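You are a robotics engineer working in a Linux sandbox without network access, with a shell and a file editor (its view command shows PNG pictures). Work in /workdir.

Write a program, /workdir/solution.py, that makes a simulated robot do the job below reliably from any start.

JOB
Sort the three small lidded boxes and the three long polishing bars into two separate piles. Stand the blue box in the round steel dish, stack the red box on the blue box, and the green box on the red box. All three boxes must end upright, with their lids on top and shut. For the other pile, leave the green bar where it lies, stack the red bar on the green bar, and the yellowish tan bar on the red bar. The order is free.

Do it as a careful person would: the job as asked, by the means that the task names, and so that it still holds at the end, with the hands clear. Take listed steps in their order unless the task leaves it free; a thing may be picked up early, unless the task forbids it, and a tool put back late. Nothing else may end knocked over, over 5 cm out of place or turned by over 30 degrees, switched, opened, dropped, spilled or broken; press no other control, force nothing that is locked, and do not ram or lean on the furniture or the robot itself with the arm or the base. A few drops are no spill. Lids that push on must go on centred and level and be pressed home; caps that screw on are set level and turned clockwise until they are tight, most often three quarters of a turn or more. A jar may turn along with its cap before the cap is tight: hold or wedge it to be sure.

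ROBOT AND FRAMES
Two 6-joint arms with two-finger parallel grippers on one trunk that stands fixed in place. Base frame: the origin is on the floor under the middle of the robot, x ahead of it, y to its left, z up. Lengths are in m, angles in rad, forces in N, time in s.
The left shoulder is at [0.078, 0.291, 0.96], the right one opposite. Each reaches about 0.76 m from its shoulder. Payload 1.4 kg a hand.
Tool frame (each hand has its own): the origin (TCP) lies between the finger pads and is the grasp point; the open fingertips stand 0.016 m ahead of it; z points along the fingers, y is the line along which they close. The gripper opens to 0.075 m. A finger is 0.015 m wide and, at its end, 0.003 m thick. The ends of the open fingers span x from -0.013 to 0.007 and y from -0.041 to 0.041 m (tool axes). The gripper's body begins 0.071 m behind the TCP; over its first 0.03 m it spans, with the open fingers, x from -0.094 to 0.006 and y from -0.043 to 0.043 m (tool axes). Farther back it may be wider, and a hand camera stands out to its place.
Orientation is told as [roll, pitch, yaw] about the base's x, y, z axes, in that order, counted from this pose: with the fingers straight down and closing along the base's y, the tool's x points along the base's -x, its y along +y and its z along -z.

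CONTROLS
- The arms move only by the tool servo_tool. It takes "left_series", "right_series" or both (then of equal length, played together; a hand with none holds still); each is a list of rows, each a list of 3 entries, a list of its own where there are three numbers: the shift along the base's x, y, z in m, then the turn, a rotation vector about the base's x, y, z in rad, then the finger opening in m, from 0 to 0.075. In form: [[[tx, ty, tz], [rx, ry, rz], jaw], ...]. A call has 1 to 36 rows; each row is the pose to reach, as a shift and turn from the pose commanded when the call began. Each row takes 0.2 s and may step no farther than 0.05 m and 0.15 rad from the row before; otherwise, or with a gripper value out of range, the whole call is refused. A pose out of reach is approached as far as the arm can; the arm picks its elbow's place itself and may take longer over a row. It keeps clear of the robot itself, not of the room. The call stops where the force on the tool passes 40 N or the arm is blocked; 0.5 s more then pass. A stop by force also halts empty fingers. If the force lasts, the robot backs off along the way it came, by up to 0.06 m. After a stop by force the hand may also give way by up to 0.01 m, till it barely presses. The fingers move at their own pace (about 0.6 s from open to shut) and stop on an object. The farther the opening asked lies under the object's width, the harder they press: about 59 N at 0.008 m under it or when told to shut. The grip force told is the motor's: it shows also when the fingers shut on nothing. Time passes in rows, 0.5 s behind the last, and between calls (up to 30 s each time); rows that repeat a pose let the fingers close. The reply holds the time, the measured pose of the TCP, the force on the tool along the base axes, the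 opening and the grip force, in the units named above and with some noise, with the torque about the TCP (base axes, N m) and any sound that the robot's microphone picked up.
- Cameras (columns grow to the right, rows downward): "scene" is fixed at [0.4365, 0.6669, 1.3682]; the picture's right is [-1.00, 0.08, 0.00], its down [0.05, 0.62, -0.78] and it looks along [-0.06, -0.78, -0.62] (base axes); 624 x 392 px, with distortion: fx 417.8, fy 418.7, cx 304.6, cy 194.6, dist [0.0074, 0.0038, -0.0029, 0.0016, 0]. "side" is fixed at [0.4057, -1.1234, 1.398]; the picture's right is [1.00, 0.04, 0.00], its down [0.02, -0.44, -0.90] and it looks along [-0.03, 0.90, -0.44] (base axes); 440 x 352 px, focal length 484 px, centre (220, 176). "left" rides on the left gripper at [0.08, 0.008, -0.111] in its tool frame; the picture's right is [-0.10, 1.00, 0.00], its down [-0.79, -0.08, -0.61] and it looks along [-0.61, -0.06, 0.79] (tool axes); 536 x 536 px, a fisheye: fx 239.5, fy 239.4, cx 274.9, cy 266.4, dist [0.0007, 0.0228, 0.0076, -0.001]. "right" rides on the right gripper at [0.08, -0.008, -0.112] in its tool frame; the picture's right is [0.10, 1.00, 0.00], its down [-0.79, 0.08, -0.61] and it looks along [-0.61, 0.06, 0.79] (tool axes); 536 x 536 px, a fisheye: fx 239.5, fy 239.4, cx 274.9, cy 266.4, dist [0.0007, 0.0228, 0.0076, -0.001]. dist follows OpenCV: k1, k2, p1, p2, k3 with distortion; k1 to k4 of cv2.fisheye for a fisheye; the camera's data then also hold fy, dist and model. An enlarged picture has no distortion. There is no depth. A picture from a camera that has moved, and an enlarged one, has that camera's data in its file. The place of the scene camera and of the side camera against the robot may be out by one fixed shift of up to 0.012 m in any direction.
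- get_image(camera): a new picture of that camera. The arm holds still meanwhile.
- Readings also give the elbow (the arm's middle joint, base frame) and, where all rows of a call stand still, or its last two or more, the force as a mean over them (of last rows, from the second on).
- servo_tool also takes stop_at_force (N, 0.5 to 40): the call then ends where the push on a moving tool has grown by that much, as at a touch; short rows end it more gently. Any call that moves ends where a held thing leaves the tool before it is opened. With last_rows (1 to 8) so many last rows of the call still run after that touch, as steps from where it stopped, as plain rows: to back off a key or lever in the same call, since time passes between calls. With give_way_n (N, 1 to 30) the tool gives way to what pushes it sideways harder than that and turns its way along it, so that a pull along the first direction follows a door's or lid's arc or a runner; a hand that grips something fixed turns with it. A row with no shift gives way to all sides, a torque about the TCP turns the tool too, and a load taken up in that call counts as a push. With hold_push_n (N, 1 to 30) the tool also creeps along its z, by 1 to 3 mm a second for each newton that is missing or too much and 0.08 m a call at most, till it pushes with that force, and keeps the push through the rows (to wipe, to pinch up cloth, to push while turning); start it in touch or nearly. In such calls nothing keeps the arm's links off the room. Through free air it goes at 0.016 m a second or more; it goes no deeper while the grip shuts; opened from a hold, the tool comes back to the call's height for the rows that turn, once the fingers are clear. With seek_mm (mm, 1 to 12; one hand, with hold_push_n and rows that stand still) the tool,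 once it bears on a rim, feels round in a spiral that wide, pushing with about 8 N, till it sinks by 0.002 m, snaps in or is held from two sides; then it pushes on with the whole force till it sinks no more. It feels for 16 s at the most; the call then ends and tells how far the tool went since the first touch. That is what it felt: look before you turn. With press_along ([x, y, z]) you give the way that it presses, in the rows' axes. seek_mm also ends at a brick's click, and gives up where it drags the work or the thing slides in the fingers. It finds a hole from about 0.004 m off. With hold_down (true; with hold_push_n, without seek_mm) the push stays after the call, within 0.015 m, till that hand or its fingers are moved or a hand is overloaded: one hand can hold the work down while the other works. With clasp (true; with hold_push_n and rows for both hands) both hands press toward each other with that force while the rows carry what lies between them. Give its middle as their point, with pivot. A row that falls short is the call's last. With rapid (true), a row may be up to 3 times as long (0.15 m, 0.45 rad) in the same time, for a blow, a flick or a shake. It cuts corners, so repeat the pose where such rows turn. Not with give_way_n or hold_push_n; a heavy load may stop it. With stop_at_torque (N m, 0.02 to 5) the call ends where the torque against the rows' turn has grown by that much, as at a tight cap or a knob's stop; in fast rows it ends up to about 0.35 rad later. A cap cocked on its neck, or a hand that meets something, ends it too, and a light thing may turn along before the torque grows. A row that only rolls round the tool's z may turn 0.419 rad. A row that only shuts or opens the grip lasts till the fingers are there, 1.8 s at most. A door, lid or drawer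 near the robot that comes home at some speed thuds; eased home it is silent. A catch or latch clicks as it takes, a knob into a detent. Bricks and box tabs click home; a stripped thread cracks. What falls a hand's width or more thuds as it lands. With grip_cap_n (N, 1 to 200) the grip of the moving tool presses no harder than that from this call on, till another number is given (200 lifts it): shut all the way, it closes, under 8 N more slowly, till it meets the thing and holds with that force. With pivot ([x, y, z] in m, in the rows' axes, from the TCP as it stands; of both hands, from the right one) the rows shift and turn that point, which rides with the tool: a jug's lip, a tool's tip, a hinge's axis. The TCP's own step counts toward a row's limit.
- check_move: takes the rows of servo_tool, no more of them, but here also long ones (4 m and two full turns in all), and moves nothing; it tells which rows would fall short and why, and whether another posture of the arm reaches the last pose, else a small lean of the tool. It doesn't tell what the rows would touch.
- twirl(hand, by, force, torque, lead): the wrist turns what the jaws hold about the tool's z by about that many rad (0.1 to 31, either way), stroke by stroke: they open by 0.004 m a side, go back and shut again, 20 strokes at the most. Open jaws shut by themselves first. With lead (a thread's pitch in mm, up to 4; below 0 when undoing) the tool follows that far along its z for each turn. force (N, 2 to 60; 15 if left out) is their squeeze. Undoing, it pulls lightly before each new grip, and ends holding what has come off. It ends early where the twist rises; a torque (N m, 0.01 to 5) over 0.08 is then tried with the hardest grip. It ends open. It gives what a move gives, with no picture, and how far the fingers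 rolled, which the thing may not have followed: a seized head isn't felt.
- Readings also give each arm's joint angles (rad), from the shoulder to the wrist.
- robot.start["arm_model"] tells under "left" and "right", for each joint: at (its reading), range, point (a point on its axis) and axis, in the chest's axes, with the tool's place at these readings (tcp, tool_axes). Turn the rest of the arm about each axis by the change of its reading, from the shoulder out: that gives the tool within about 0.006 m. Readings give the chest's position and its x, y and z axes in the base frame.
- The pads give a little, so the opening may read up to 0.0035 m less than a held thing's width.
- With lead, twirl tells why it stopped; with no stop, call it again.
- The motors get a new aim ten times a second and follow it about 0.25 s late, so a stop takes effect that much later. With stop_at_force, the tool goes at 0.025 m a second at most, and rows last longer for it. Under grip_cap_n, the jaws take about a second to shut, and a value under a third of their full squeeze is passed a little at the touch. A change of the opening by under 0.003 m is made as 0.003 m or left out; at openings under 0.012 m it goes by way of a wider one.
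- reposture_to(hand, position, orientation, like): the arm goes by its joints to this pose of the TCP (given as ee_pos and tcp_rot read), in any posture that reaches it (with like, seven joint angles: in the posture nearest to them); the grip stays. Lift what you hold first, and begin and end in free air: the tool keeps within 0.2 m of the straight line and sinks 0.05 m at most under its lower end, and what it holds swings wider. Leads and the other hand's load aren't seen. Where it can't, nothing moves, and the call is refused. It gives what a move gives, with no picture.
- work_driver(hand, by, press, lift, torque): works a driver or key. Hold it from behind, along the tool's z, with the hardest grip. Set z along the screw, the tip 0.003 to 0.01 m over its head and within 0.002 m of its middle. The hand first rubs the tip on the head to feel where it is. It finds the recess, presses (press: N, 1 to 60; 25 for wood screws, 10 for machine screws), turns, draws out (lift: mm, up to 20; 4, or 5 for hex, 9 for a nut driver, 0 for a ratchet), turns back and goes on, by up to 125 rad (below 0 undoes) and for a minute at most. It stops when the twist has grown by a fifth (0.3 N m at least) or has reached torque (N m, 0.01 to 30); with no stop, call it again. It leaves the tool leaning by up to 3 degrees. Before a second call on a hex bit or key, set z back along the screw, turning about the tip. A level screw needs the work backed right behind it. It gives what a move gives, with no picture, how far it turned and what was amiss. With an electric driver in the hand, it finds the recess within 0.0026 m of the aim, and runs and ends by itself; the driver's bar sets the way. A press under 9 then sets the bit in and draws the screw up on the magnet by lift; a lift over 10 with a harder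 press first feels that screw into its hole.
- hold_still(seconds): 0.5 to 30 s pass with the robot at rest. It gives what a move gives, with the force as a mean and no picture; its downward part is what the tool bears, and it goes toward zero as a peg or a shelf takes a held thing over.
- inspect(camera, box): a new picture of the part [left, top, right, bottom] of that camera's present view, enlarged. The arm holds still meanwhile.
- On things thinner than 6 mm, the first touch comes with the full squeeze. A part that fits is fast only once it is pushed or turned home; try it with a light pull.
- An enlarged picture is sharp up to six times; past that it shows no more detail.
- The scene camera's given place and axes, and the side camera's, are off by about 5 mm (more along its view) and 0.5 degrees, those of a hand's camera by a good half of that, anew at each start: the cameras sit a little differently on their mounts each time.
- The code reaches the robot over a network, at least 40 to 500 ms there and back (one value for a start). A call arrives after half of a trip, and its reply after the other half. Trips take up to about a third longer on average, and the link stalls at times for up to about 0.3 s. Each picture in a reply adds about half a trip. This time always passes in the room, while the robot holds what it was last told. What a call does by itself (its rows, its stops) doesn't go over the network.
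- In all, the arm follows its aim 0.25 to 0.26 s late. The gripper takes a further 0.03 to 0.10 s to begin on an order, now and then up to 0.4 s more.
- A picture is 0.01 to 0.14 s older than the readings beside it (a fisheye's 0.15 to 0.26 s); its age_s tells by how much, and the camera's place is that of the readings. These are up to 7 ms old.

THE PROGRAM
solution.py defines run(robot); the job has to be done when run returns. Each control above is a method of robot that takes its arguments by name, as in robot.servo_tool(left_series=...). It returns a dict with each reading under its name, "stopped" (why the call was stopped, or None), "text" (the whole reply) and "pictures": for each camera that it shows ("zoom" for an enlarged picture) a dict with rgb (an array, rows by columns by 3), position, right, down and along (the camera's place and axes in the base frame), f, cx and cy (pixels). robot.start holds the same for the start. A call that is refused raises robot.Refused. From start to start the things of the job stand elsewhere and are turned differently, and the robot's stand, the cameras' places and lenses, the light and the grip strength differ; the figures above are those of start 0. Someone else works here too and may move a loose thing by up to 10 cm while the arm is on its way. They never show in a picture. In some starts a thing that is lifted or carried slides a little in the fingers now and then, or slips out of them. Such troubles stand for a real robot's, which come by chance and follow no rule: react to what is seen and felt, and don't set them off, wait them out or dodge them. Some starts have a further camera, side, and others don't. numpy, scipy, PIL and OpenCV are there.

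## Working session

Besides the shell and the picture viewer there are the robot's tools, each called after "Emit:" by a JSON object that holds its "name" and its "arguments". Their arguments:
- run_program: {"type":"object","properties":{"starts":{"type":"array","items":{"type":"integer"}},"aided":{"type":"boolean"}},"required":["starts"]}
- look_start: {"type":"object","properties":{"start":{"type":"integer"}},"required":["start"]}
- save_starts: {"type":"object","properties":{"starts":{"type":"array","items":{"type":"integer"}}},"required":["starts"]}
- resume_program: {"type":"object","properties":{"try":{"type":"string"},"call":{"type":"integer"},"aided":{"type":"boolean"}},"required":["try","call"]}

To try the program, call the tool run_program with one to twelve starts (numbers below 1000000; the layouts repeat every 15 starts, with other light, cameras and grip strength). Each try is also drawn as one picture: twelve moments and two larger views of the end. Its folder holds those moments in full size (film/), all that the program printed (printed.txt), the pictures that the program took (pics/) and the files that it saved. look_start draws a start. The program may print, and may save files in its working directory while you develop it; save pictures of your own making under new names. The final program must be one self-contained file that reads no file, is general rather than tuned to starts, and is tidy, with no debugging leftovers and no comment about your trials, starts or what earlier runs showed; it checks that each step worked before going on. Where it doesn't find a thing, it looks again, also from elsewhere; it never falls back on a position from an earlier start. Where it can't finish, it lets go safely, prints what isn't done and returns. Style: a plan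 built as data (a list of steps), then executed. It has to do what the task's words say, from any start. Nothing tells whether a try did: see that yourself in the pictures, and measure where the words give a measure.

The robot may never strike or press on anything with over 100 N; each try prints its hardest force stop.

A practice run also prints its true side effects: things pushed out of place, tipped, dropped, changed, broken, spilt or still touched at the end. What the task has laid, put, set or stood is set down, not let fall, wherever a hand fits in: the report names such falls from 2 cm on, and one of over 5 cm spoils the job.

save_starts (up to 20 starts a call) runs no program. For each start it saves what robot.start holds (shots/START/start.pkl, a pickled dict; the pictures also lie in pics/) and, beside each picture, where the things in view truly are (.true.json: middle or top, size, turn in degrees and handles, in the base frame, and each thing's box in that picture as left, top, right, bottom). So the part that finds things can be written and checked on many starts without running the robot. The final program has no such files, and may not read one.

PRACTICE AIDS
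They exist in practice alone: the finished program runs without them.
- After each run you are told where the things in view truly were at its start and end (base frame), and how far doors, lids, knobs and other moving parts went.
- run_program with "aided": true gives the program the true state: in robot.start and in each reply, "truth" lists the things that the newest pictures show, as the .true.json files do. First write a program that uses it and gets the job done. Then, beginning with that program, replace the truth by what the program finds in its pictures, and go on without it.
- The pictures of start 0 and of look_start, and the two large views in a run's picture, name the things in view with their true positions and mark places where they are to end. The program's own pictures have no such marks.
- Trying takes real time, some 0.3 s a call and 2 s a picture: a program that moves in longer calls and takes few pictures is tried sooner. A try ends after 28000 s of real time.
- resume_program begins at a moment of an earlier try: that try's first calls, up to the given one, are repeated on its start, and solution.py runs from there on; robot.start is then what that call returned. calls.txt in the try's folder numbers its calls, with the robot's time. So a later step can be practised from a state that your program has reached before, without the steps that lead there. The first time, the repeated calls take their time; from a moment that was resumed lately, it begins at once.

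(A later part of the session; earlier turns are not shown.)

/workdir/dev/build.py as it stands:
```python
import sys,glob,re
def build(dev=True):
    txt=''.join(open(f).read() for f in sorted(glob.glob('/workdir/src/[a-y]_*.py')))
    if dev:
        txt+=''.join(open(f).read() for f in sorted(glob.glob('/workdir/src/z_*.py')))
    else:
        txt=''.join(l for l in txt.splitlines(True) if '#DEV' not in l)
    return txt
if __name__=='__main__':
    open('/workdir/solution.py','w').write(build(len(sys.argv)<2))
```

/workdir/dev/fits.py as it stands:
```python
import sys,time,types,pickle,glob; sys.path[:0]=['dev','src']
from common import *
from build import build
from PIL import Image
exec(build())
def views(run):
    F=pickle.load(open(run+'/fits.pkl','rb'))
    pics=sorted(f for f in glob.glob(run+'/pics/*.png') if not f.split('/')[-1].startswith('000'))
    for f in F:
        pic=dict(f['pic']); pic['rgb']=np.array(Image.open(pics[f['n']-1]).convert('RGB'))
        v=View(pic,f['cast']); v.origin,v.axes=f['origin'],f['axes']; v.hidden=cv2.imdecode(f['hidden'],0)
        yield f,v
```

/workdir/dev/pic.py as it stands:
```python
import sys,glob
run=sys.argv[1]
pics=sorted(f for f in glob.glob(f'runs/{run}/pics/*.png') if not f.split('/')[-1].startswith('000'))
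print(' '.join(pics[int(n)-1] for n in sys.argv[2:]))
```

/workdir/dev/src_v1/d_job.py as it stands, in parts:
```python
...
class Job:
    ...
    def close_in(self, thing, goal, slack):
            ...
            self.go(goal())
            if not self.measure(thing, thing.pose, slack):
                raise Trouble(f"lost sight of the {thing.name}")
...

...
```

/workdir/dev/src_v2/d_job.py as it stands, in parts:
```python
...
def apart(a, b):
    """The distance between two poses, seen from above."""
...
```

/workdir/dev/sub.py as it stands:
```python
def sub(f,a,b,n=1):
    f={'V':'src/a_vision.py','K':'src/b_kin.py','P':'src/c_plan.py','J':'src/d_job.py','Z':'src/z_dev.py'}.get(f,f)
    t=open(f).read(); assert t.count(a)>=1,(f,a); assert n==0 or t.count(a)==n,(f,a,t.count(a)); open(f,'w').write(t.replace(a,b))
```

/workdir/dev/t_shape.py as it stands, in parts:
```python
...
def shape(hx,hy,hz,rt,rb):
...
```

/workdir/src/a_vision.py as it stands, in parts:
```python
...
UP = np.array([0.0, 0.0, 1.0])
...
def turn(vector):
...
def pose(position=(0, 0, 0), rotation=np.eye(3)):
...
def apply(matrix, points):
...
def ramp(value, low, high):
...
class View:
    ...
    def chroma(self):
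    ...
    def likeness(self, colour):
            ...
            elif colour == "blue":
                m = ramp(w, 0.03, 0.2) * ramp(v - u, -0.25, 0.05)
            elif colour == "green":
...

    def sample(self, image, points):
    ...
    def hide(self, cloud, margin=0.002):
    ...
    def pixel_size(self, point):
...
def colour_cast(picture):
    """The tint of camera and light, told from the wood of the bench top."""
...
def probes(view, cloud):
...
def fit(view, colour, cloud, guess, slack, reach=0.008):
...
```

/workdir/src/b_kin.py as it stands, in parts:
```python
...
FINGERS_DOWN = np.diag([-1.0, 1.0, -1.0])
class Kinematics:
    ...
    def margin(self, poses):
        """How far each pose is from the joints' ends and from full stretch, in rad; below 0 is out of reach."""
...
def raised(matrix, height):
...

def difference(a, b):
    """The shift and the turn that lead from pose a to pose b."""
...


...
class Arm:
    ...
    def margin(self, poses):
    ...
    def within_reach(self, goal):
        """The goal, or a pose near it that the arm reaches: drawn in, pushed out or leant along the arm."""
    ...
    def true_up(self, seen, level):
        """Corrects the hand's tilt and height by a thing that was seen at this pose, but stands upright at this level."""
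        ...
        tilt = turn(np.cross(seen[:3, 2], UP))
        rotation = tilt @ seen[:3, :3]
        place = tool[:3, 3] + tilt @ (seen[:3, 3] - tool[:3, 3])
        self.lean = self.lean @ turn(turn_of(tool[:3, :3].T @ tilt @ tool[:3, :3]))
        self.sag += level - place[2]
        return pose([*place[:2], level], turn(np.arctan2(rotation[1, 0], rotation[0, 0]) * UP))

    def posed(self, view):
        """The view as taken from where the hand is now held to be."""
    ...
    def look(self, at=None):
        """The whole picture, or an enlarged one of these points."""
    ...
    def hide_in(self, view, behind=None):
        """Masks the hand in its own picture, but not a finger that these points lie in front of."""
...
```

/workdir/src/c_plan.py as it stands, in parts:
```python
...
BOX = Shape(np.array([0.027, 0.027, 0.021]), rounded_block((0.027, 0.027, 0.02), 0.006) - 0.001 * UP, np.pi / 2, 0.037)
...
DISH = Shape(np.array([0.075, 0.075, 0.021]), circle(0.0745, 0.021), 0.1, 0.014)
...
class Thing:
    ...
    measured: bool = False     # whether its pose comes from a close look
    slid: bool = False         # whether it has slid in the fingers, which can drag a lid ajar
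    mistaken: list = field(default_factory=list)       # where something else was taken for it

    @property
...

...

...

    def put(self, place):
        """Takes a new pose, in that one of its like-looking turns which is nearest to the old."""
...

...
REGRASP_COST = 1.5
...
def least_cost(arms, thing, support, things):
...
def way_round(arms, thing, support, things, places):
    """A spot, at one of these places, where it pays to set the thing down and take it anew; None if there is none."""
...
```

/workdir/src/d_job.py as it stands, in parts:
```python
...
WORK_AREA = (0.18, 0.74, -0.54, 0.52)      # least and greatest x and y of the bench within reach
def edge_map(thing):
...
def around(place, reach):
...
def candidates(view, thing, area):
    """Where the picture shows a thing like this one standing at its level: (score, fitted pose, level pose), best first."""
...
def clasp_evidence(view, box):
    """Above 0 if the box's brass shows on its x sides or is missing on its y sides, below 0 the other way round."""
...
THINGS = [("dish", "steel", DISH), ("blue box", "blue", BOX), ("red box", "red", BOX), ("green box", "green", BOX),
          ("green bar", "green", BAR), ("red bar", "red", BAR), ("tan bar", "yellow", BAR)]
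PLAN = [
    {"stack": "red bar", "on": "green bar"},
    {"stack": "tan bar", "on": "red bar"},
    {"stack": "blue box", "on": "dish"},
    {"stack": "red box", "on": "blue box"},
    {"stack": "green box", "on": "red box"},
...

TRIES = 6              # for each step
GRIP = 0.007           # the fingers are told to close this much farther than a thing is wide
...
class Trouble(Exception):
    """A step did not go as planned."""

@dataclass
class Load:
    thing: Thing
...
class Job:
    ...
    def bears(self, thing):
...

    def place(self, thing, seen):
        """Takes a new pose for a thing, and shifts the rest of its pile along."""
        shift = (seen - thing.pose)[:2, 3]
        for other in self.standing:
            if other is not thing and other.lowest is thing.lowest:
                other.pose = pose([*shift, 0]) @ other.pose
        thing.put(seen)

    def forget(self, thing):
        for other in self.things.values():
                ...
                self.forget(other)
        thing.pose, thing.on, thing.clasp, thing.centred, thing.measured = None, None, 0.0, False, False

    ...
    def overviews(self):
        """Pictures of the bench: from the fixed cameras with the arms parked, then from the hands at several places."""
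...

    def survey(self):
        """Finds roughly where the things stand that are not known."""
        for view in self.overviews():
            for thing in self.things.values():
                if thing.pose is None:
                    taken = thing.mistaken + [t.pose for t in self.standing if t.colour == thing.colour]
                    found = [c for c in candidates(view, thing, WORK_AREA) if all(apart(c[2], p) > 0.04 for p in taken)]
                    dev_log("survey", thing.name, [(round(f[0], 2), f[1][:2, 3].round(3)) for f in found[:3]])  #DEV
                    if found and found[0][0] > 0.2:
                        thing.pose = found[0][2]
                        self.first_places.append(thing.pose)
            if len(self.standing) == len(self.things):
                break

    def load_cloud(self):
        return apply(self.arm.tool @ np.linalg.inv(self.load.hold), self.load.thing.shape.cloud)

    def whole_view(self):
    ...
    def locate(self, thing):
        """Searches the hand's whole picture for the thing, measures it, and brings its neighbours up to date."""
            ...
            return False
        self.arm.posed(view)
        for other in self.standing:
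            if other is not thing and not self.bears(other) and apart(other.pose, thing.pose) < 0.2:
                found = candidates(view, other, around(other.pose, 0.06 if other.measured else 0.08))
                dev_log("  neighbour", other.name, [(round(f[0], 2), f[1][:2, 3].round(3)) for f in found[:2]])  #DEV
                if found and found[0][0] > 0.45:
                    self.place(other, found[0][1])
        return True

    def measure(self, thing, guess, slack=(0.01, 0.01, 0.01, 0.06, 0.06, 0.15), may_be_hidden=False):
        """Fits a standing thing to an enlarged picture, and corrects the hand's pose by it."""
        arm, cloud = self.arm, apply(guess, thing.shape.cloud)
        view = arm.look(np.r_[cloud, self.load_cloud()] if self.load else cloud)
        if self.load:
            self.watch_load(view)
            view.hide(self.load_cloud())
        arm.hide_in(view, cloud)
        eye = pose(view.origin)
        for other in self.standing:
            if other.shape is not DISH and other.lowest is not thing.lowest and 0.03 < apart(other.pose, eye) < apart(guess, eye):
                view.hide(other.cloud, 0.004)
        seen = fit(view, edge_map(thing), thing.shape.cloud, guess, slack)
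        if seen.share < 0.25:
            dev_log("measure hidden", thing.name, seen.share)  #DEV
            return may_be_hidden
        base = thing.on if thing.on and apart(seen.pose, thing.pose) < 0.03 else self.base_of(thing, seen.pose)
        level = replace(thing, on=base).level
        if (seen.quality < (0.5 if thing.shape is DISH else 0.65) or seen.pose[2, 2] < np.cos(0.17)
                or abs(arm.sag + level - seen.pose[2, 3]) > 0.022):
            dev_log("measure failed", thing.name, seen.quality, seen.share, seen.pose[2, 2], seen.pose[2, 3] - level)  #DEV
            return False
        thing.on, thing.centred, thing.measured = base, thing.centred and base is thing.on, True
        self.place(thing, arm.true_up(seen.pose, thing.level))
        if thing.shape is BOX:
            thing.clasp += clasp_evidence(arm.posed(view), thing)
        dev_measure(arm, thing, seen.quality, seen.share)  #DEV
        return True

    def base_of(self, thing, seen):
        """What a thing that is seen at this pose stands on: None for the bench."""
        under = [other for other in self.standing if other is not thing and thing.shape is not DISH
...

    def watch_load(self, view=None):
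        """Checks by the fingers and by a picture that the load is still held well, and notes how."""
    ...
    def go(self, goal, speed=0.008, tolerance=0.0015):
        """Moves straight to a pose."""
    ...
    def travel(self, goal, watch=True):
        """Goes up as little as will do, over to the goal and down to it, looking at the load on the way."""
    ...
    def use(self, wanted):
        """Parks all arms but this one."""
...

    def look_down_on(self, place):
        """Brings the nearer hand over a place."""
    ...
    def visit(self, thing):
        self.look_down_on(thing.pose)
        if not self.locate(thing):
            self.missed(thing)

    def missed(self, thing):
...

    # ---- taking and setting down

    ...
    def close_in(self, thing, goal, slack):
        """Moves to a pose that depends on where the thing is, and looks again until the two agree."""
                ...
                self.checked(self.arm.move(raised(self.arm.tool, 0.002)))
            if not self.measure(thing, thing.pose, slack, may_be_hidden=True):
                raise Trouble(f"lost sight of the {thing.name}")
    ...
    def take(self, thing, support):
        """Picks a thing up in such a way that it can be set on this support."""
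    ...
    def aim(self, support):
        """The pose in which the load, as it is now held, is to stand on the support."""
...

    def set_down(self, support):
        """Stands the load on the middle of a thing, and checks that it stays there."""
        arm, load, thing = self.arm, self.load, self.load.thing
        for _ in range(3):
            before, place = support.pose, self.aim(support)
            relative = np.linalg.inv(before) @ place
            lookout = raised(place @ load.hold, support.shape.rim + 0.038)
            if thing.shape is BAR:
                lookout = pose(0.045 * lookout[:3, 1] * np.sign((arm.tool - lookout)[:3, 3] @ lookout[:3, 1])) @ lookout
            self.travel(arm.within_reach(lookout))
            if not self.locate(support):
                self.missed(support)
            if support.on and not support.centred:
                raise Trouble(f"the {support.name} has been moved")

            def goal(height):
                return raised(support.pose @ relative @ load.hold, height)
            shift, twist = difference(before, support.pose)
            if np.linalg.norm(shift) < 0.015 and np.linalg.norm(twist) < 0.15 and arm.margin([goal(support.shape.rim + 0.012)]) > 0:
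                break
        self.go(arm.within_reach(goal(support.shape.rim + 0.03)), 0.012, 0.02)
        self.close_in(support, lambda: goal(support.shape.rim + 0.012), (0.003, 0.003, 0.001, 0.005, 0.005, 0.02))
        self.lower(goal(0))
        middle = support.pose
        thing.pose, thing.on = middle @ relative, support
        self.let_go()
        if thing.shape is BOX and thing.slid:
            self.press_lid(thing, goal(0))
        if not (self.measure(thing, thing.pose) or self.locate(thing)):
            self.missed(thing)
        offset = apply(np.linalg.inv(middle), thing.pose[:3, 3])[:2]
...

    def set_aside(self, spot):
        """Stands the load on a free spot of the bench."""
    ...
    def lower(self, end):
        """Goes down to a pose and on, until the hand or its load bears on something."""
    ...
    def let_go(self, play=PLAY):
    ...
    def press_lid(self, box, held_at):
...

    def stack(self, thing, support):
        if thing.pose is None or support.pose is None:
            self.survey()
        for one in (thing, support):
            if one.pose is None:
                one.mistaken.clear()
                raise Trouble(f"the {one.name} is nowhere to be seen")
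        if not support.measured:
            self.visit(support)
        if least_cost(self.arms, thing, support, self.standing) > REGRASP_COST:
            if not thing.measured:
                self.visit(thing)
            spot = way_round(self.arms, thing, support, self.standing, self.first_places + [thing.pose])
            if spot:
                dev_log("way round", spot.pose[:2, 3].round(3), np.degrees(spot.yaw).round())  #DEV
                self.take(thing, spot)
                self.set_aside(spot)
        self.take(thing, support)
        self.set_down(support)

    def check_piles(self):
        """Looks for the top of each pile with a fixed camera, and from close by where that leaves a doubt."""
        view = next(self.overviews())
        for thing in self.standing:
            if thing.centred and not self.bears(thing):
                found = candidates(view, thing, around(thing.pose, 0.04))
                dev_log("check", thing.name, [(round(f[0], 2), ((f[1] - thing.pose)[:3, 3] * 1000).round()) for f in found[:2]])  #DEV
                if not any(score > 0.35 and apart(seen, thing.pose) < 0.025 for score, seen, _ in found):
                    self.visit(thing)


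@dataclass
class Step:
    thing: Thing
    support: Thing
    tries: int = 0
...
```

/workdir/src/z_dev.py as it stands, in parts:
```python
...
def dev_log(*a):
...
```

View /workdir/view/m2.png

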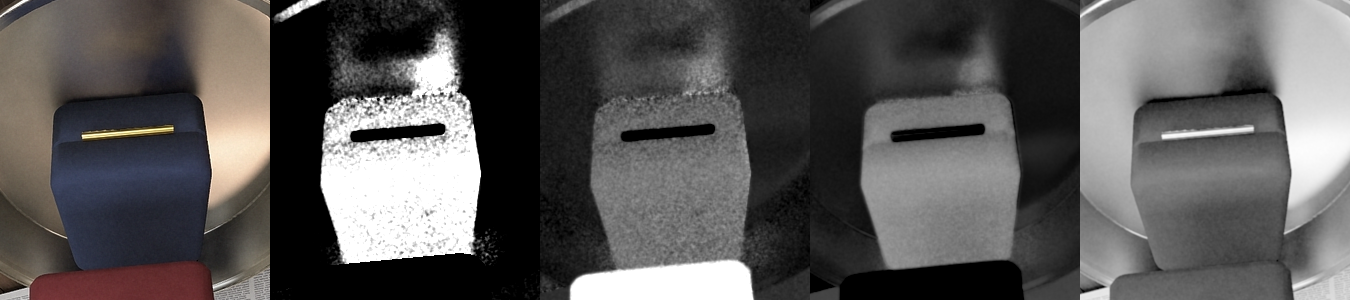

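```bash
cd /workdir; grep -B7 -A2 "#50\]   neighbour tan" runs/018_start4/log.txt | cut -c1-160; ls runs/*/fits.pkl | wc -l; cat > /tmp/a.py <<'E'
exec(open('dev/fits.py').read())
for r in sorted(glob.glob('runs/01[578]_*')):
    if not os.path.exists(r+'/fits.pkl'): continue
    W=[];D=[]
    for f,v in views(r):
        if f['colour']=='blue' and f['n']>4:
            u,vv,l=v.chroma(); inner,_=probes(v,apply(f['now'],f['cloud']))
            a,b=v.sample(0.87*u+vv,inner),v.sample(vv-u,inner)
            W.append(np.nanpercentile(a,[25,75])); D.append(np.nanpercentile(b,[25,75]))
    W,D=np.array(W),np.array(D)
    if len(W): print(r[5:],len(W),'w',np.percentile(W[:,0],10).round(2),np.median(W,0).round(2),'v-u',np.percentile(D[:,0],10).round(2),np.median(D,0).round(2),D[:,1].max().round(2))
E
python /tmp/a.py
```

```text
[203 #47] hold blue box q 0.93 ends 1.00 change(tool) [-0.1 -0.1  0.1] [ 0.  -0.2 -0. ] y -0.3 err [ 3.6  5.6 -0.6] tilt 1.2 true (2, -0.0)
[207 #48] hold blue box q 0.95 ends 1.00 change(tool) [-0.2 -0.2  0.2] [0.2 0.3 0.5] y -0.6 err [ 2.6  3.7 -1.5] tilt 1.2 true (3, -0.0)
[212 #49] locate dish [((0.67), ([0.529, 0.123])), ((0.1), ([0.682, 0.003])), ((0.07), ([0.635, 0.172]))]
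[212 #50] hold blue box q 0.97 ends 1.00 change(tool) [-0.5 -0.1  0.6] [-0.3  0.9 -0.6] y -0.7 err [ 1.6  0.9 -1.5] tilt 1.9 true (4, 0.0)
[212 #50] measure dish [0.5301 0.1275] yaw 0 q 0.78 share 0.78 lean [-2.6 -1.   1. ] sag 0.9 err [0.1 2.5 0. ] yaw 0.0
[212 #50]   neighbour red box [((0.49), ([0.386, 0.151]))]
[212 #50]   neighbour green box [((0.85), ([0.505, 0.267]))]
[212 #50]   neighbour tan bar [((0.66), ([ 0.525, -0.102]))]
[217 #51] hold blue box q 0.96 ends 1.00 change(tool) [-0.1 -0.1  0.2] [-0.4  0.1 -0.1] y -0.8 err [ 0.8  0.1 -3.4] tilt 0.5 true (4, -0.0)
[217 #51] measure dish [0.5296 0.1269] yaw 0 q 0.82 share 0.77 lean [-2.6 -0.9  1. ] sag 0.9 err [-0.4  1.9  0. ] yaw 0.0
49
015_start10 17 w 0.19 [0.21 0.25] v-u -0.57 [0.19 0.44] 0.48
015_start11 20 w 0.21 [0.22 0.26] v-u 0.3 [0.35 0.46] 0.48
015_start13 15 w 0.2 [0.22 0.25] v-u -0.17 [0.34 0.44] 0.47
015_start23 53 w 0.02 [0.17 0.23] v-u -0.41 [0.2  0.44] 0.6
015_start24 14 w 0.2 [0.21 0.24] v-u 0.28 [0.34 0.44] 0.47
015_start25 15 w 0.19 [0.21 0.24] v-u 0.26 [0.36 0.45] 0.48
015_start26 12 w 0.21 [0.22 0.25] v-u 0.34 [0.36 0.48] 0.51
015_start27 13 w 0.17 [0.2  0.24] v-u 0.24 [0.33 0.45] 0.48
015_start28 11 w 0.2 [0.22 0.25] v-u 0.24 [0.3  0.44] 0.48
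015_start29 12 w 0.19 [0.21 0.26] v-u 0.34 [0.35 0.45] 0.49
015_start4 17 w 0.19 [0.21 0.24] v-u -0.03 [0.27 0.43] 0.52
015_start6 11 w 0.18 [0.2  0.24] v-u -0.56 [0.31 0.4 ] 0.45
017_start23 13 w 0.18 [0.2  0.24] v-u 0.31 [0.36 0.45] 0.49
017_start27 13 w 0.18 [0.2  0.25] v-u 0.25 [0.33 0.45] 0.49
018_start10 19 w 0.19 [0.2  0.25] v-u 0.24 [0.34 0.45] 0.49
018_start23 20 w 0.09 [0.2  0.24] v-u 0.2 [0.37 0.45] 0.5
018_start25 13 w 0.18 [0.2  0.24] v-u 0.27 [0.34 0.45] 0.48
018_start30 11 w 0.16 [0.19 0.24] v-u 0.11 [0.29 0.41] 0.49
018_start31 13 w 0.2 [0.21 0.26] v-u 0.27 [0.33 0.44] 0.48
018_start32 12 w 0.18 [0.19 0.24] v-u 0.3 [0.32 0.45] 0.46
018_start36 11 w 0.19 [0.2  0.26] v-u 0.22 [0.29 0.39] 0.47
018_start39 13 w 0.21 [0.22 0.25] v-u 0.27 [0.38 0.45] 0.48
018_start4 13 w 0.19 [0.21 0.24] v-u 0.27 [0.35 0.49] 0.52
018_start41 11 w 0.2 [0.21 0.25] v-u 0.33 [0.38 0.48] 0.49
018_start42 12 w 0.17 [0.19 0.23] v-u 0.22 [0.3  0.42] 0.45
018_start43 12 w 0.19 [0.21 0.24] v-u 0.25 [0.33 0.44] 0.44
```

```bash
cd /workdir; python dev/mont.py view/m1.png 2 1 $(python dev/pic.py 018_start4 49 37)
```

```text
(no output)
```

View /workdir/view/m1.png

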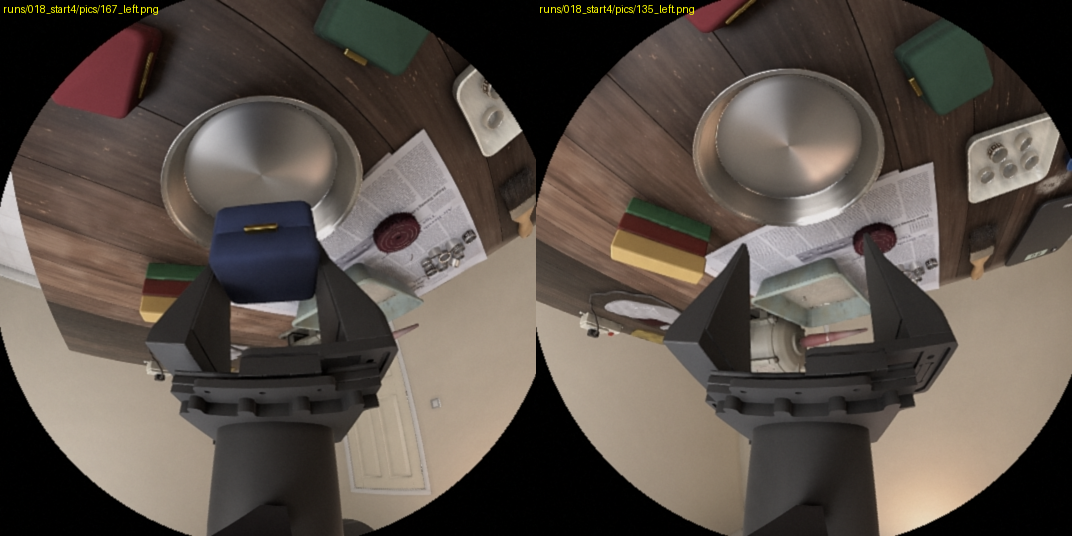

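```bash
cd /workdir; cat dev/t_survey.py | head -40; cat > dev/t_blue.py <<'E'
exec(open('dev/fits.py').read())
maps={'old':lambda u,v,w:ramp(w,0.03,0.2)*ramp(v-u,-0.25,0.05),
      'a':lambda u,v,w:ramp(w,0.02,0.15)*ramp(v-u,-0.05,0.25),
      'b':lambda u,v,w:ramp(w,0.0,0.14)*ramp(v-u,-0.15,0.3),
      'c':lambda u,v,w:ramp(w,0.02,0.15)*ramp(v-u,0.0,0.33)}
R={k:[] for k in maps}; tags=[]
for r in sorted(glob.glob('runs/01[3578]_*')):
    if not os.path.exists(r+'/fits.pkl'): continue
    for f,v in views(r):
        if f['colour']=='blue' and f['n']>4 and v.pixel_size(f['guess'][:3,3])<0.0009:
            u,vv,l=v.chroma(); w=0.87*u+vv; t=f['truth'].get('blue box')
            for k,m in maps.items():
                v.maps['blue']=m(u,vv,w).astype(np.float32)
                s=fit(v,'blue',f['cloud'],f['guess'],f['slack']); R[k].append((s.quality,*(s.pose[:3,3]-f['now'][:3,3])*1000))
            tags.append((r[5:],f['n'],t is not None and t[0][2]>0.79 and t[0][2]<0.8 and t[0][0]>0.44))
dish=np.array([t[2] for t in tags])
for k in maps:
    A=np.array(R[k]); print(k,'dish',dish.sum(),np.percentile(A[dish,0],[0,5,25,50]).round(2),'else',np.percentile(A[~dish,0],[2,5,10,25,50]).round(2),'shift',np.percentile(np.abs(A[:,1:]).max(1),[50,90,99]).round(1))
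for i,t in enumerate(tags):
    q=[R[k][i][0] for k in maps]
    if min(q)<0.72 and max(q)>0.6: print(t,np.round(q,2))
E
python dev/t_blue.py
```

```text
exec(open("dev/fits.py").read())
# replay all hold fits: quality of the two ends
for r in sorted(glob.glob('runs/012*')):
    out=[]
    for f,v in views(r):
        if f['slack'][3]!=0.1: continue
        s=fit(v,f['colour'],f['cloud'],f['guess'],f['slack'])
        l=s.outward@v.axes[1]
        out.append('%.2f'%min(s.good[l>0.7].mean(),s.good[l<-0.7].mean()))
    print(r,sorted(out)[:8])
old dish 123 [0.04 0.5  0.77 0.85] else [0.5  0.83 0.9  0.93 0.97] shift [0. 0. 0.]
a dish 123 [0.04 0.56 0.75 0.86] else [0.52 0.83 0.9  0.94 0.98] shift [0.4 0.7 1.3]
b dish 123 [0.03 0.53 0.75 0.86] else [0.51 0.84 0.9  0.94 0.98] shift [0.3 0.5 0.8]
c dish 123 [0.04 0.53 0.78 0.87] else [0.51 0.79 0.85 0.93 0.97] shift [0.6 1.1 1.6]
('013_start2', 53, np.True_) [0.68 0.75 0.7  0.73]
('013_start2', 54, np.True_) [0.75 0.69 0.68 0.66]
('015_start10', 64, np.False_) [0.76 0.76 0.78 0.72]
('015_start11', 54, np.True_) [0.74 0.73 0.72 0.75]
('015_start13', 59, np.True_) [0.71 0.75 0.69 0.72]
('015_start13', 60, np.True_) [0.67 0.66 0.64 0.6 ]
('015_start23', 70, np.True_) [0.61 0.62 0.61 0.63]
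('015_start23', 92, np.True_) [0.62 0.62 0.62 0.63]
('015_start23', 93, np.True_) [0.64 0.61 0.61 0.66]
('015_start25', 46, np.True_) [0.73 0.68 0.7  0.59]
('015_start26', 30, np.True_) [0.73 0.63 0.62 0.68]
('015_start26', 39, np.True_) [0.6  0.66 0.58 0.64]
('015_start26', 40, np.True_) [0.67 0.66 0.58 0.64]
('015_start26', 41, np.True_) [0.69 0.66 0.66 0.66]
('015_start27', 65, np.True_) [0.85 0.82 0.71 0.89]
('015_start28', 57, np.True_) [0.71 0.71 0.74 0.71]
('015_start4', 53, np.False_) [0.99 0.98 1.   0.71]
('017_start23', 58, np.True_) [0.77 0.65 0.72 0.67]
('017_start23', 59, np.True_) [0.84 0.71 0.73 0.78]
('017_start27', 57, np.True_) [0.8  0.76 0.7  0.73]
('018_start32', 56, np.True_) [0.78 0.75 0.71 0.7 ]
('018_start42', 56, np.True_) [0.75 0.74 0.71 0.72]
('018_start43', 43, np.True_) [0.7  0.77 0.73 0.81]
```

```bash
cd /workdir; python - <<'E'
import glob
from PIL import Image
fs=[glob.glob(f'runs/{r}/fit_{n:03d}_*blue.jpg')[0] for r,n in [('015_start13',60),('015_start25',46),('015_start26',40),('017_start23',58),('018_start32',56),('018_start42',56),('018_start43',43),('018_start23',60)]]
M=Image.new('RGB',(4*340,2*340))
for k,f in enumerate(fs): M.paste(Image.open(f).crop((98,60,438,400)),(k%4*340,k//4*340))
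M.save('view/m1.png')
E
```

```text
(no output)
```

View /workdir/view/m1.png

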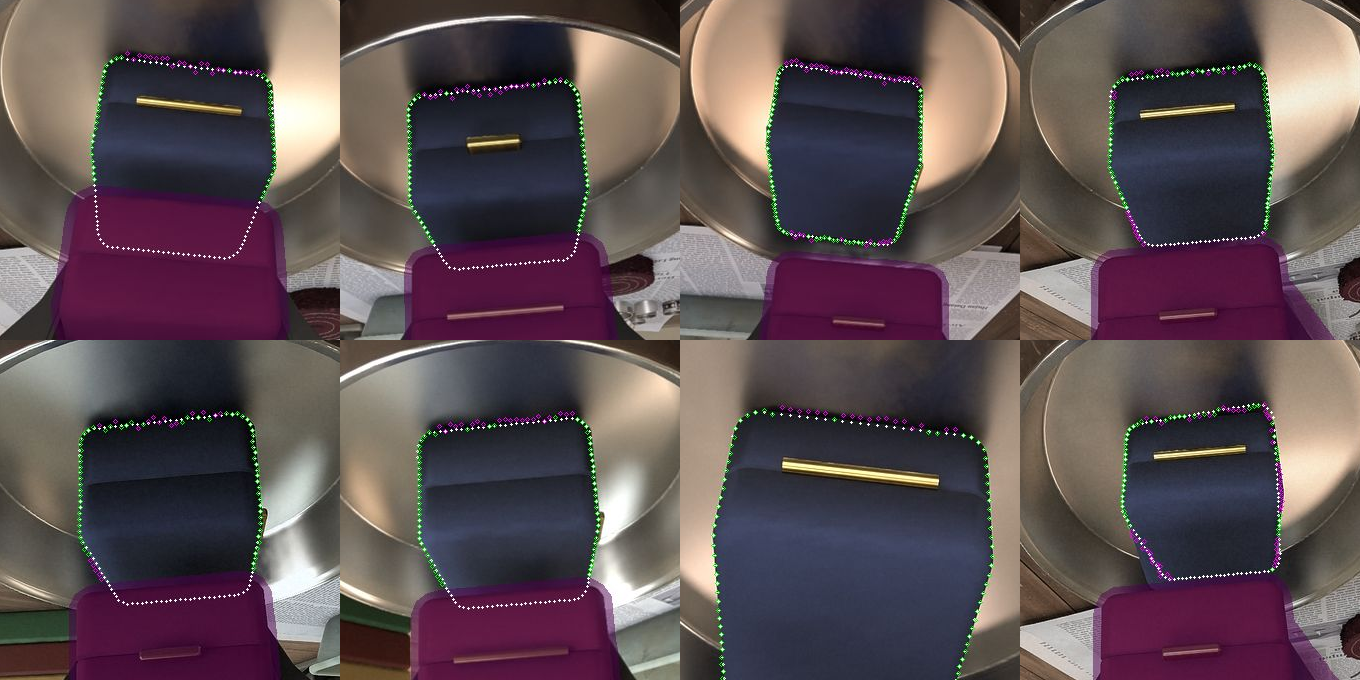

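```bash
cd /workdir; cat > /tmp/a.py <<'E'
exec(open('dev/fits.py').read())
for f,v in views('runs/018_start23'):
    if f['n']==60 and f['colour']=='blue':
        print('guess',f['guess'][:3,3],np.degrees(np.arctan2(f['guess'][1,0],f['guess'][0,0])),f['truth']['blue box'])
        for name in ('old','a'):
            u,vv,l=v.chroma(); w=0.87*u+vv
            if name=='a': v.maps['blue']=(ramp(w,0.02,0.15)*ramp(vv-u,-0.05,0.25)).astype(np.float32)
            for g in (f['guess'],pose(f['guess'][:3,3],turn(np.radians(76)*UP))):
                s=fit(v,'blue',f['cloud'],g,f['slack']); s2=fit(v,'blue',f['cloud'],pose(s.pose[:3,3],turn(np.arctan2(s.pose[1,0],s.pose[0,0])*UP)),f['slack'])
                print(name,[(round(x.quality,2),x.pose[:3,3].round(4).tolist(),round(np.degrees(np.arctan2(x.pose[1,0],x.pose[0,0])))) for x in (s,s2)])
E
python /tmp/a.py; cat dev/evalsearch.py | head -30
```

```text
guess [0.59703509 0.00821962 0.79954201] -5.301231896936313 (array([0.582, 0.017, 0.795]), 78.0, 0, -0.0)
old [(np.float64(0.48), [0.5948, 0.0084, 0.8024], -7), (np.float64(0.76), [0.5937, 0.0069, 0.8058], -14)]
old [(np.float64(0.71), [0.5938, 0.0069, 0.8058], 76), (np.float64(0.72), [0.5937, 0.0069, 0.8059], 76)]
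a [(np.float64(0.55), [0.595, 0.0082, 0.8026], -8), (np.float64(0.78), [0.5942, 0.007, 0.8047], -13)]
a [(np.float64(0.8), [0.5942, 0.0071, 0.8049], 77), (np.float64(0.77), [0.5942, 0.007, 0.805], 77)]
import sys,time; sys.path[:0]=['dev','src']
from common import *
from a_vision import *
from maps import cast_of
SH={'box':rounded_block((.027,.027,.021),.005),'bar':rounded_block((.055,.015,.012),.002),'ish':circle(.074,.021)}
Z={'box':.781,'bar':.772,'ish':.781}
RO={'box':[turn(UP*a) for a in np.radians(np.arange(0,90,15))],'bar':[turn(UP*a) for a in np.radians(np.arange(0,180,10))],'ish':[np.eye(3)]}
cam=sys.argv[1]; res={}
t0=time.time()
for s in range(60):
    st,T=load(s); p=st['pictures'][cam]; v=View(p,cast_of(p))
    for n,(c,yaw,_) in T.items():
        k=n[-3:]; col={'tan':'yellow','dish':'steel'}.get(n.split()[0],n.split()[0])
        F=search(v,col,SH[k],RO[k],Z[k],(0.2,0.8,-0.55,0.5),0.005 if k!='ish' else 0.008)
        out=[]
        for sc,g in F[:4]:
            P,q,seen=fit(v,col,SH[k],g,[.01,.01,1e-4,1e-4,1e-4,.2])
            m=match(v,v.likeness(col),*[x[None] for x in probes(v,apply(P,SH[k]))])[0]
            out.append((m*q,m,q,P))
        out.sort(key=lambda o:-o[0])
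        if not out: print(s,n,'none'); continue
        _,m,q,P=out[0]; e=P[:3,3]-c; per={'box':90,'bar':180,'ish':1e-3}[k]
        ey=(np.degrees(np.arctan2(P[1,0],P[0,0])-yaw)+per/2)%per-per/2
        sec=max([o[0] for o in out if np.linalg.norm(o[3][:3,3]-c)>0.04],default=0)
        res.setdefault(n,[]).append((*e[:2]*1000,ey,m,q,sec))
        if np.linalg.norm(e)>0.025 or abs(ey)>8 or m*q<0.4 or m*q-sec<0.15: print(s,n,(e*1000).round(),round(ey,1),'m %.2f q %.2f second %.2f'%(m,q,sec))
np.set_printoptions(precision=2,suppress=True)
for n,r in res.items():
    r=np.array(r); print(n,'med',np.median(r,0),'mad',1.48*np.median(np.abs(r-np.median(r,0)),0))
print(time.time()-t0)
```

```bash
cd /workdir; cat > /tmp/e.py <<'E'
exec(open('dev/sub.py').read())
sub('V','m = ramp(w, 0.03, 0.2) * ramp(v - u, -0.25, 0.05)','m = ramp(w, 0.02, 0.15) * ramp(v - u, -0.15, 0.2)')
sub('P','''    mistaken: list = field(default_factory=list)       # where something else was taken for it
''','''    missed_at: list = field(default_factory=list)      # where it was looked for in vain
''')
t=open('src/d_job.py').read()
def swap(first,last,new):
    global t
    a=t.index(first); b=t.index(last,a); t=t[:a]+new+t[b:]
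swap('    def place(self','    def forget(self','''    def place(self, thing, seen):
        """Takes a new pose for a thing; a pile that it is known to stand well on is shifted along."""
        shift = (seen - thing.pose)[:2, 3] * thing.centred
        for other in self.standing:
            if other is not thing and other.lowest is thing.lowest:
                other.pose = pose([*shift, 0]) @ other.pose
        thing.put(seen)

''')
swap('    def survey(self','    def load_cloud','''    def survey(self):
        """Finds roughly where the things stand that are not known."""
        for view in self.overviews():
            for thing in self.things.values():
                if thing.pose is None:
                    alike = [other.pose for other in self.standing if other.colour == thing.colour]
                    found = [(score * 0.6 ** sum(apart(place, p) < 0.04 for p in thing.missed_at), place)
                             for score, _, place in candidates(view, thing, WORK_AREA) if all(apart(place, p) > 0.04 for p in alike)]
                    score, place = max(found, key=lambda item: item[0], default=(0, None))
                    dev_log("survey", thing.name, [(round(f[0], 2), f[1][:2, 3].round(3)) for f in found[:3]])  #DEV
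                    if score > 0.2:
                        thing.pose = place
                        self.first_places.append(place)
            if len(self.standing) == len(self.things):
                break

''')
swap('        self.arm.posed(view)\n        for other','    def watch_load','''        self.arm.posed(view)
        for other in self.standing:
            if other is not thing and not self.bears(other) and apart(other.pose, thing.pose) < 0.2:
                found = candidates(view, other, around(other.pose, 0.03 if other.on else 0.08))
                dev_log("  neighbour", other.name, [(round(f[0], 2), f[1][:2, 3].round(3)) for f in found[:2]])  #DEV
                if found and found[0][0] > (0.45 if apart(found[0][1], other.pose) < 0.025 else 0.7):
                    self.place(other, found[0][1])
        return True

    def measure(self, thing, guess, slack=None):
        """Fits a standing thing to an enlarged picture, and corrects the hand's pose by it.

        With slack, it has just been measured: it is then taken to stay where it is if too little of it shows."""
        arm, cloud = self.arm, apply(guess, thing.shape.cloud)
        view = arm.look(np.r_[cloud, self.load_cloud()] if self.load else cloud)
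        if self.load:
            self.watch_load(view)
            view.hide(self.load_cloud())
        arm.hide_in(view, cloud)
        eye = pose(view.origin)
        for other in self.standing:
            if other.shape is not DISH and apart(other.pose, guess) > 0.04 and 0.03 < apart(other.pose, eye) < apart(guess, eye):
                view.hide(other.cloud, 0.004)
        seen = fit(view, edge_map(thing), thing.shape.cloud, guess, slack or FIRST_SLACK)
        if not slack:
            seen = fit(view, edge_map(thing), thing.shape.cloud, levelled(seen.pose), FIRST_SLACK)
        if seen.share < 0.25:
            dev_log("measure hidden", thing.name, seen.share)  #DEV
            return bool(slack)
        base = self.base_of(thing, seen.pose)
        level = replace(thing, on=base).level
        on_steel = DISH in (thing.shape, base and base.shape)
        if seen.quality < (0.5 if on_steel else 0.65) or seen.pose[2, 2] < np.cos(0.17) or abs(arm.sag + level - seen.pose[2, 3]) > 0.022:
            dev_log("measure failed", thing.name, seen.quality, seen.share, seen.pose[2, 2], seen.pose[2, 3] - level)  #DEV
            return False
        thing.on, thing.centred, thing.measured = base, thing.centred and base is thing.on, True
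        self.place(thing, arm.true_up(seen.pose, level))
        if base and not thing.centred:
            thing.centred = bool(np.all(base.offset(thing.pose) < np.minimum(0.45 * base.shape.half[:2], 0.016)))
            dev_log("placed", thing.name, (base.offset(thing.pose) * 1000).round(1))  #DEV
        if thing.shape is BOX:
            thing.clasp += clasp_evidence(arm.posed(view), thing)
        dev_measure(arm, thing, seen.quality, seen.share)  #DEV
        return True

    def base_of(self, thing, seen):
        """What a thing that is seen at this pose stands on: None for the bench."""
        if thing.shape is DISH:
            return None
        bases = [other for other in self.standing if other is not thing and np.all(other.offset(seen) < other.shape.half[:2])]
        if not any(base.shape is DISH for base in bases):
            bases += [None] + ([thing.on] if thing.on and thing.on.shape is not DISH else [])
        return min(bases, key=lambda base: abs(replace(thing, on=base).level - seen[2, 3]) - 0.01 * (base is thing.on))

''')
swap('    def look_down_on','    # ---- taking and','''    def look_down_on(self, place, heading=0.0):
        """Brings the nearer hand over a place."""
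        self.use(min(self.arms, key=lambda arm: apart(pose(arm.kinematics.foot), place) - 0.05 * (arm is self.arm)))
        radial = place[:3, 3] - self.arm.kinematics.foot
        rotation = turn((np.arctan2(radial[1], radial[0]) + heading) * UP) @ turn([0, -0.35, 0]) @ FINGERS_DOWN
        self.arm.opening = 0.075
        self.travel(self.arm.within_reach(pose(place[:3, 3] + 0.1 * UP, rotation)))

    def visit(self, thing):
        """Measures a thing from above, from several sides if need be."""
        thing.measured = False
        for heading in (0.0, 0.7, -0.7):
            self.look_down_on(thing.pose, heading)
            if self.locate(thing):
                return
        thing.missed_at.append(thing.pose)
        if thing.on:
            thing.on.measured = False
        self.forget(thing)
        raise Trouble(f"the {thing.name} is not where it was taken to be")

    def find_here(self, thing):
        """Measures a thing from where the hand is."""
        if not self.locate(thing):
            thing.measured, thing.doubtful = False, True
            raise Trouble(f"the {thing.name} could not be made out")

''')
swap('    def set_down(self','    def set_aside','''    def set_down(self, support):
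        """Stands the load on the middle of a thing, and checks that it stays there."""
        arm, load, thing, rim = self.arm, self.load, self.load.thing, support.shape.rim

        def goal(height):
            return raised(support.pose @ relative @ load.hold, height)
        for _ in range(3):
            before = support.pose
            relative = np.linalg.inv(before) @ self.aim(support)
            lookout = goal(rim + 0.038)
            if support.shape is not DISH:
                lookout = pose(0.045 * lookout[:3, 1] * np.sign((arm.tool - lookout)[:3, 3] @ lookout[:3, 1])) @ lookout
            self.travel(arm.within_reach(lookout))
            self.find_here(support)
            if support.name in STACKED and not support.centred:
                raise Trouble(f"the {support.name} has been moved")
            shift, twist = map(np.linalg.norm, difference(before, support.pose))
            if shift < 0.02 and twist < 0.15 and arm.margin([goal(rim + 0.012)]) > 0:
                break
        self.go(arm.within_reach(goal(rim + 0.03)), 0.012, 0.02)
        self.close_in(support, lambda: goal(rim + 0.012), (0.003, 0.003, 0.001, 0.005, 0.005, 0.02))
        self.lower(goal(0))
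        thing.pose, thing.on = support.pose @ relative, support
        self.let_go()
        if thing.shape is BOX and thing.slid:
            self.press_lid(thing, goal(0))
        if not self.measure(thing, thing.pose):
            self.find_here(thing)

''')
swap('    def stack(self','@dataclass\nclass Step','''    def stack(self, thing, support):
        if thing.pose is None or support.pose is None:
            self.survey()
        for one in (thing, support):
            if one.pose is None:
                raise Trouble(f"the {one.name} is nowhere to be seen")
        if thing.doubtful:
            self.visit(thing)
        if not support.measured and not self.bears(support):
            self.visit(support)
        if (thing.on is support and thing.centred) or (support.name in STACKED and not support.centred):
            return
        if least_cost(self.arms, thing, support, self.standing) > REGRASP_COST:
            if not thing.measured:
                self.visit(thing)
            spot = way_round(self.arms, thing, support, self.standing, self.first_places + [thing.pose])
            if spot:
                dev_log("way round", spot.pose[:2, 3].round(3), np.degrees(spot.yaw).round())  #DEV
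                self.take(thing, spot)
                self.set_aside(spot)
        self.take(thing, support)
        self.set_down(support)

    def check_piles(self):
        """Looks for the top of each pile with a fixed camera, and from close by where that leaves a doubt."""
        view = next(self.overviews())
        for thing in self.standing:
            if thing.centred and not self.bears(thing):
                found = candidates(view, thing, around(thing.pose, 0.05))
                dev_log("check", thing.name, [(round(f[0], 2), ((f[1] - thing.pose)[:3, 3] * 1000).round()) for f in found[:2]])  #DEV
                if not any(score > 0.5 and apart(seen, thing.pose) < 0.03 for score, seen, _ in found):
                    self.visit(thing)


''')
open('src/d_job.py','w').write(t)
sub('J','''            if not self.locate(thing):
                self.missed(thing)
''','''            self.find_here(thing)
''')
sub('J','if not self.measure(thing, thing.pose, slack, may_be_hidden=True):','if not self.measure(thing, thing.pose, slack):')
sub('J','''thing.pose, thing.on, thing.clasp, thing.centred, thing.measured = None, None, 0.0, False, False''','''thing.pose, thing.on, thing.clasp = None, None, 0.0
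        thing.centred, thing.measured, thing.doubtful = False, False, True''')
sub('J','''        thing.on, thing.centred, thing.measured = base, thing.centred and base is thing.on, True
''','''        thing.on, thing.centred = base, thing.centred and base is thing.on
        thing.measured, thing.doubtful = True, False
''')
sub('J','''TRIES = 6  ''','''STACKED = {step["stack"] for step in PLAN}

FIRST_SLACK = (0.01, 0.01, 0.01, 0.06, 0.06, 0.15)     # how far, in m and rad, a thing may be from where it is first guessed
TRIES = 8  ''')
sub('J',''']

STACKED''',''']
STACKED''')
sub('P','''    slid: bool = False ''','''    doubtful: bool = False     # whether it has been lost from sight since
    slid: bool = False ''')
sub('P','''    def put(self, place):''','''    def offset(self, place):
        """How far a pose is from its middle, along its own x and y."""
        return np.abs((place - self.pose)[:3, 3] @ self.pose[:3, :2])

    def put(self, place):''')
sub('K','''def difference(a, b):''','''def levelled(matrix):
    """The pose with its tilt taken out."""
    rotation = turn(np.cross(matrix[:3, 2], UP)) @ matrix[:3, :3]
    return pose(matrix[:3, 3], turn(np.arctan2(rotation[1, 0], rotation[0, 0]) * UP))


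def difference(a, b):''')
sub('K','''        rotation = tilt @ seen[:3, :3]
        place =''','''        place =''')
sub('K','''pose([*place[:2], level], turn(np.arctan2(rotation[1, 0], rotation[0, 0]) * UP))''','''pose([*place[:2], level], levelled(seen)[:3, :3])''')
E
python /tmp/e.py && python dev/build.py && cat > dev/t_search.py <<'E'
exec(open('dev/t_plan.py').read().split("if __name__")[0])
names=sys.argv[2:]; cam=sys.argv[1]; S={}
for s in range(60):
    st,T=load(s)
    if cam not in st['pictures']: continue
    p=st['pictures'][cam]; v=View(p,colour_cast(p))
    for n,col,sh in THINGS:
        if n not in names or n not in T: continue
        F=candidates(v,Thing(n,col,sh),WORK_AREA)
        ok=[f[0] for f in F if np.linalg.norm(f[2][:2,3]-T[n][0][:2])<0.035]; no=[f[0] for f in F if np.linalg.norm(f[2][:2,3]-T[n][0][:2])>0.045]
        S.setdefault(n,[]).append((max(ok,default=0),max(no,default=0),s))
for n,r in S.items():
    r=np.array(r); print(n,'true',np.percentile(r[:,0],[0,10,50]).round(2),'false',np.percentile(r[:,1],[50,90,100]).round(2),'bad',r[r[:,0]<np.maximum(r[:,1],0.2)].round(2).tolist())
E
python dev/t_search.py scene "blue box"; python dev/t_search.py side "blue box"
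```

```text
blue box true [0.38 0.58 0.7 ] false [0.1  0.21 0.37] bad []
blue box true [0.   0.31 0.65] false [0.11 0.4  0.89] bad [[0.0, 0.89, 12.0], [0.73, 0.81, 23.0], [0.03, 0.16, 32.0], [0.16, 0.28, 36.0]]
```

```bash
cd /workdir; ls; ls runs | tail -30; wc -l src/*.py solution.py; cat dev/build.py; cat dev/lg.sh
```

```text
dev
pics
runs
shots
solution.py
src
start0
view
014_start13
014_start22
014_start6
015_start10
015_start11
015_start13
015_start23
015_start24
015_start25
015_start26
015_start27
015_start28
015_start29
015_start4
015_start6
016_start23
017_start23
017_start27
018_start10
018_start23
018_start25
018_start30
018_start31
018_start32
018_start36
018_start39
018_start4
018_start41
018_start42
018_start43
   231 src/a_vision.py
   294 src/b_kin.py
   191 src/c_plan.py
   548 src/d_job.py
    85 src/z_dev.py
  1349 solution.py
  2698 total
import sys,glob,re
def build(dev=True):
    txt=''.join(open(f).read() for f in sorted(glob.glob('/workdir/src/[a-y]_*.py')))
    if dev:
        txt+=''.join(open(f).read() for f in sorted(glob.glob('/workdir/src/z_*.py')))
    else:
        txt=''.join(l for l in txt.splitlines(True) if '#DEV' not in l)
    return txt
if __name__=='__main__':
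    open('/workdir/solution.py','w').write(build(len(sys.argv)<2))
#!/bin/bash
# lg.sh run [before] [pattern] [max]
grep -v "neighbour" runs/$1/log.txt | grep -B${2:-6} -m${4:-4} "${3:-TROUBLE}" | cut -c1-175
```

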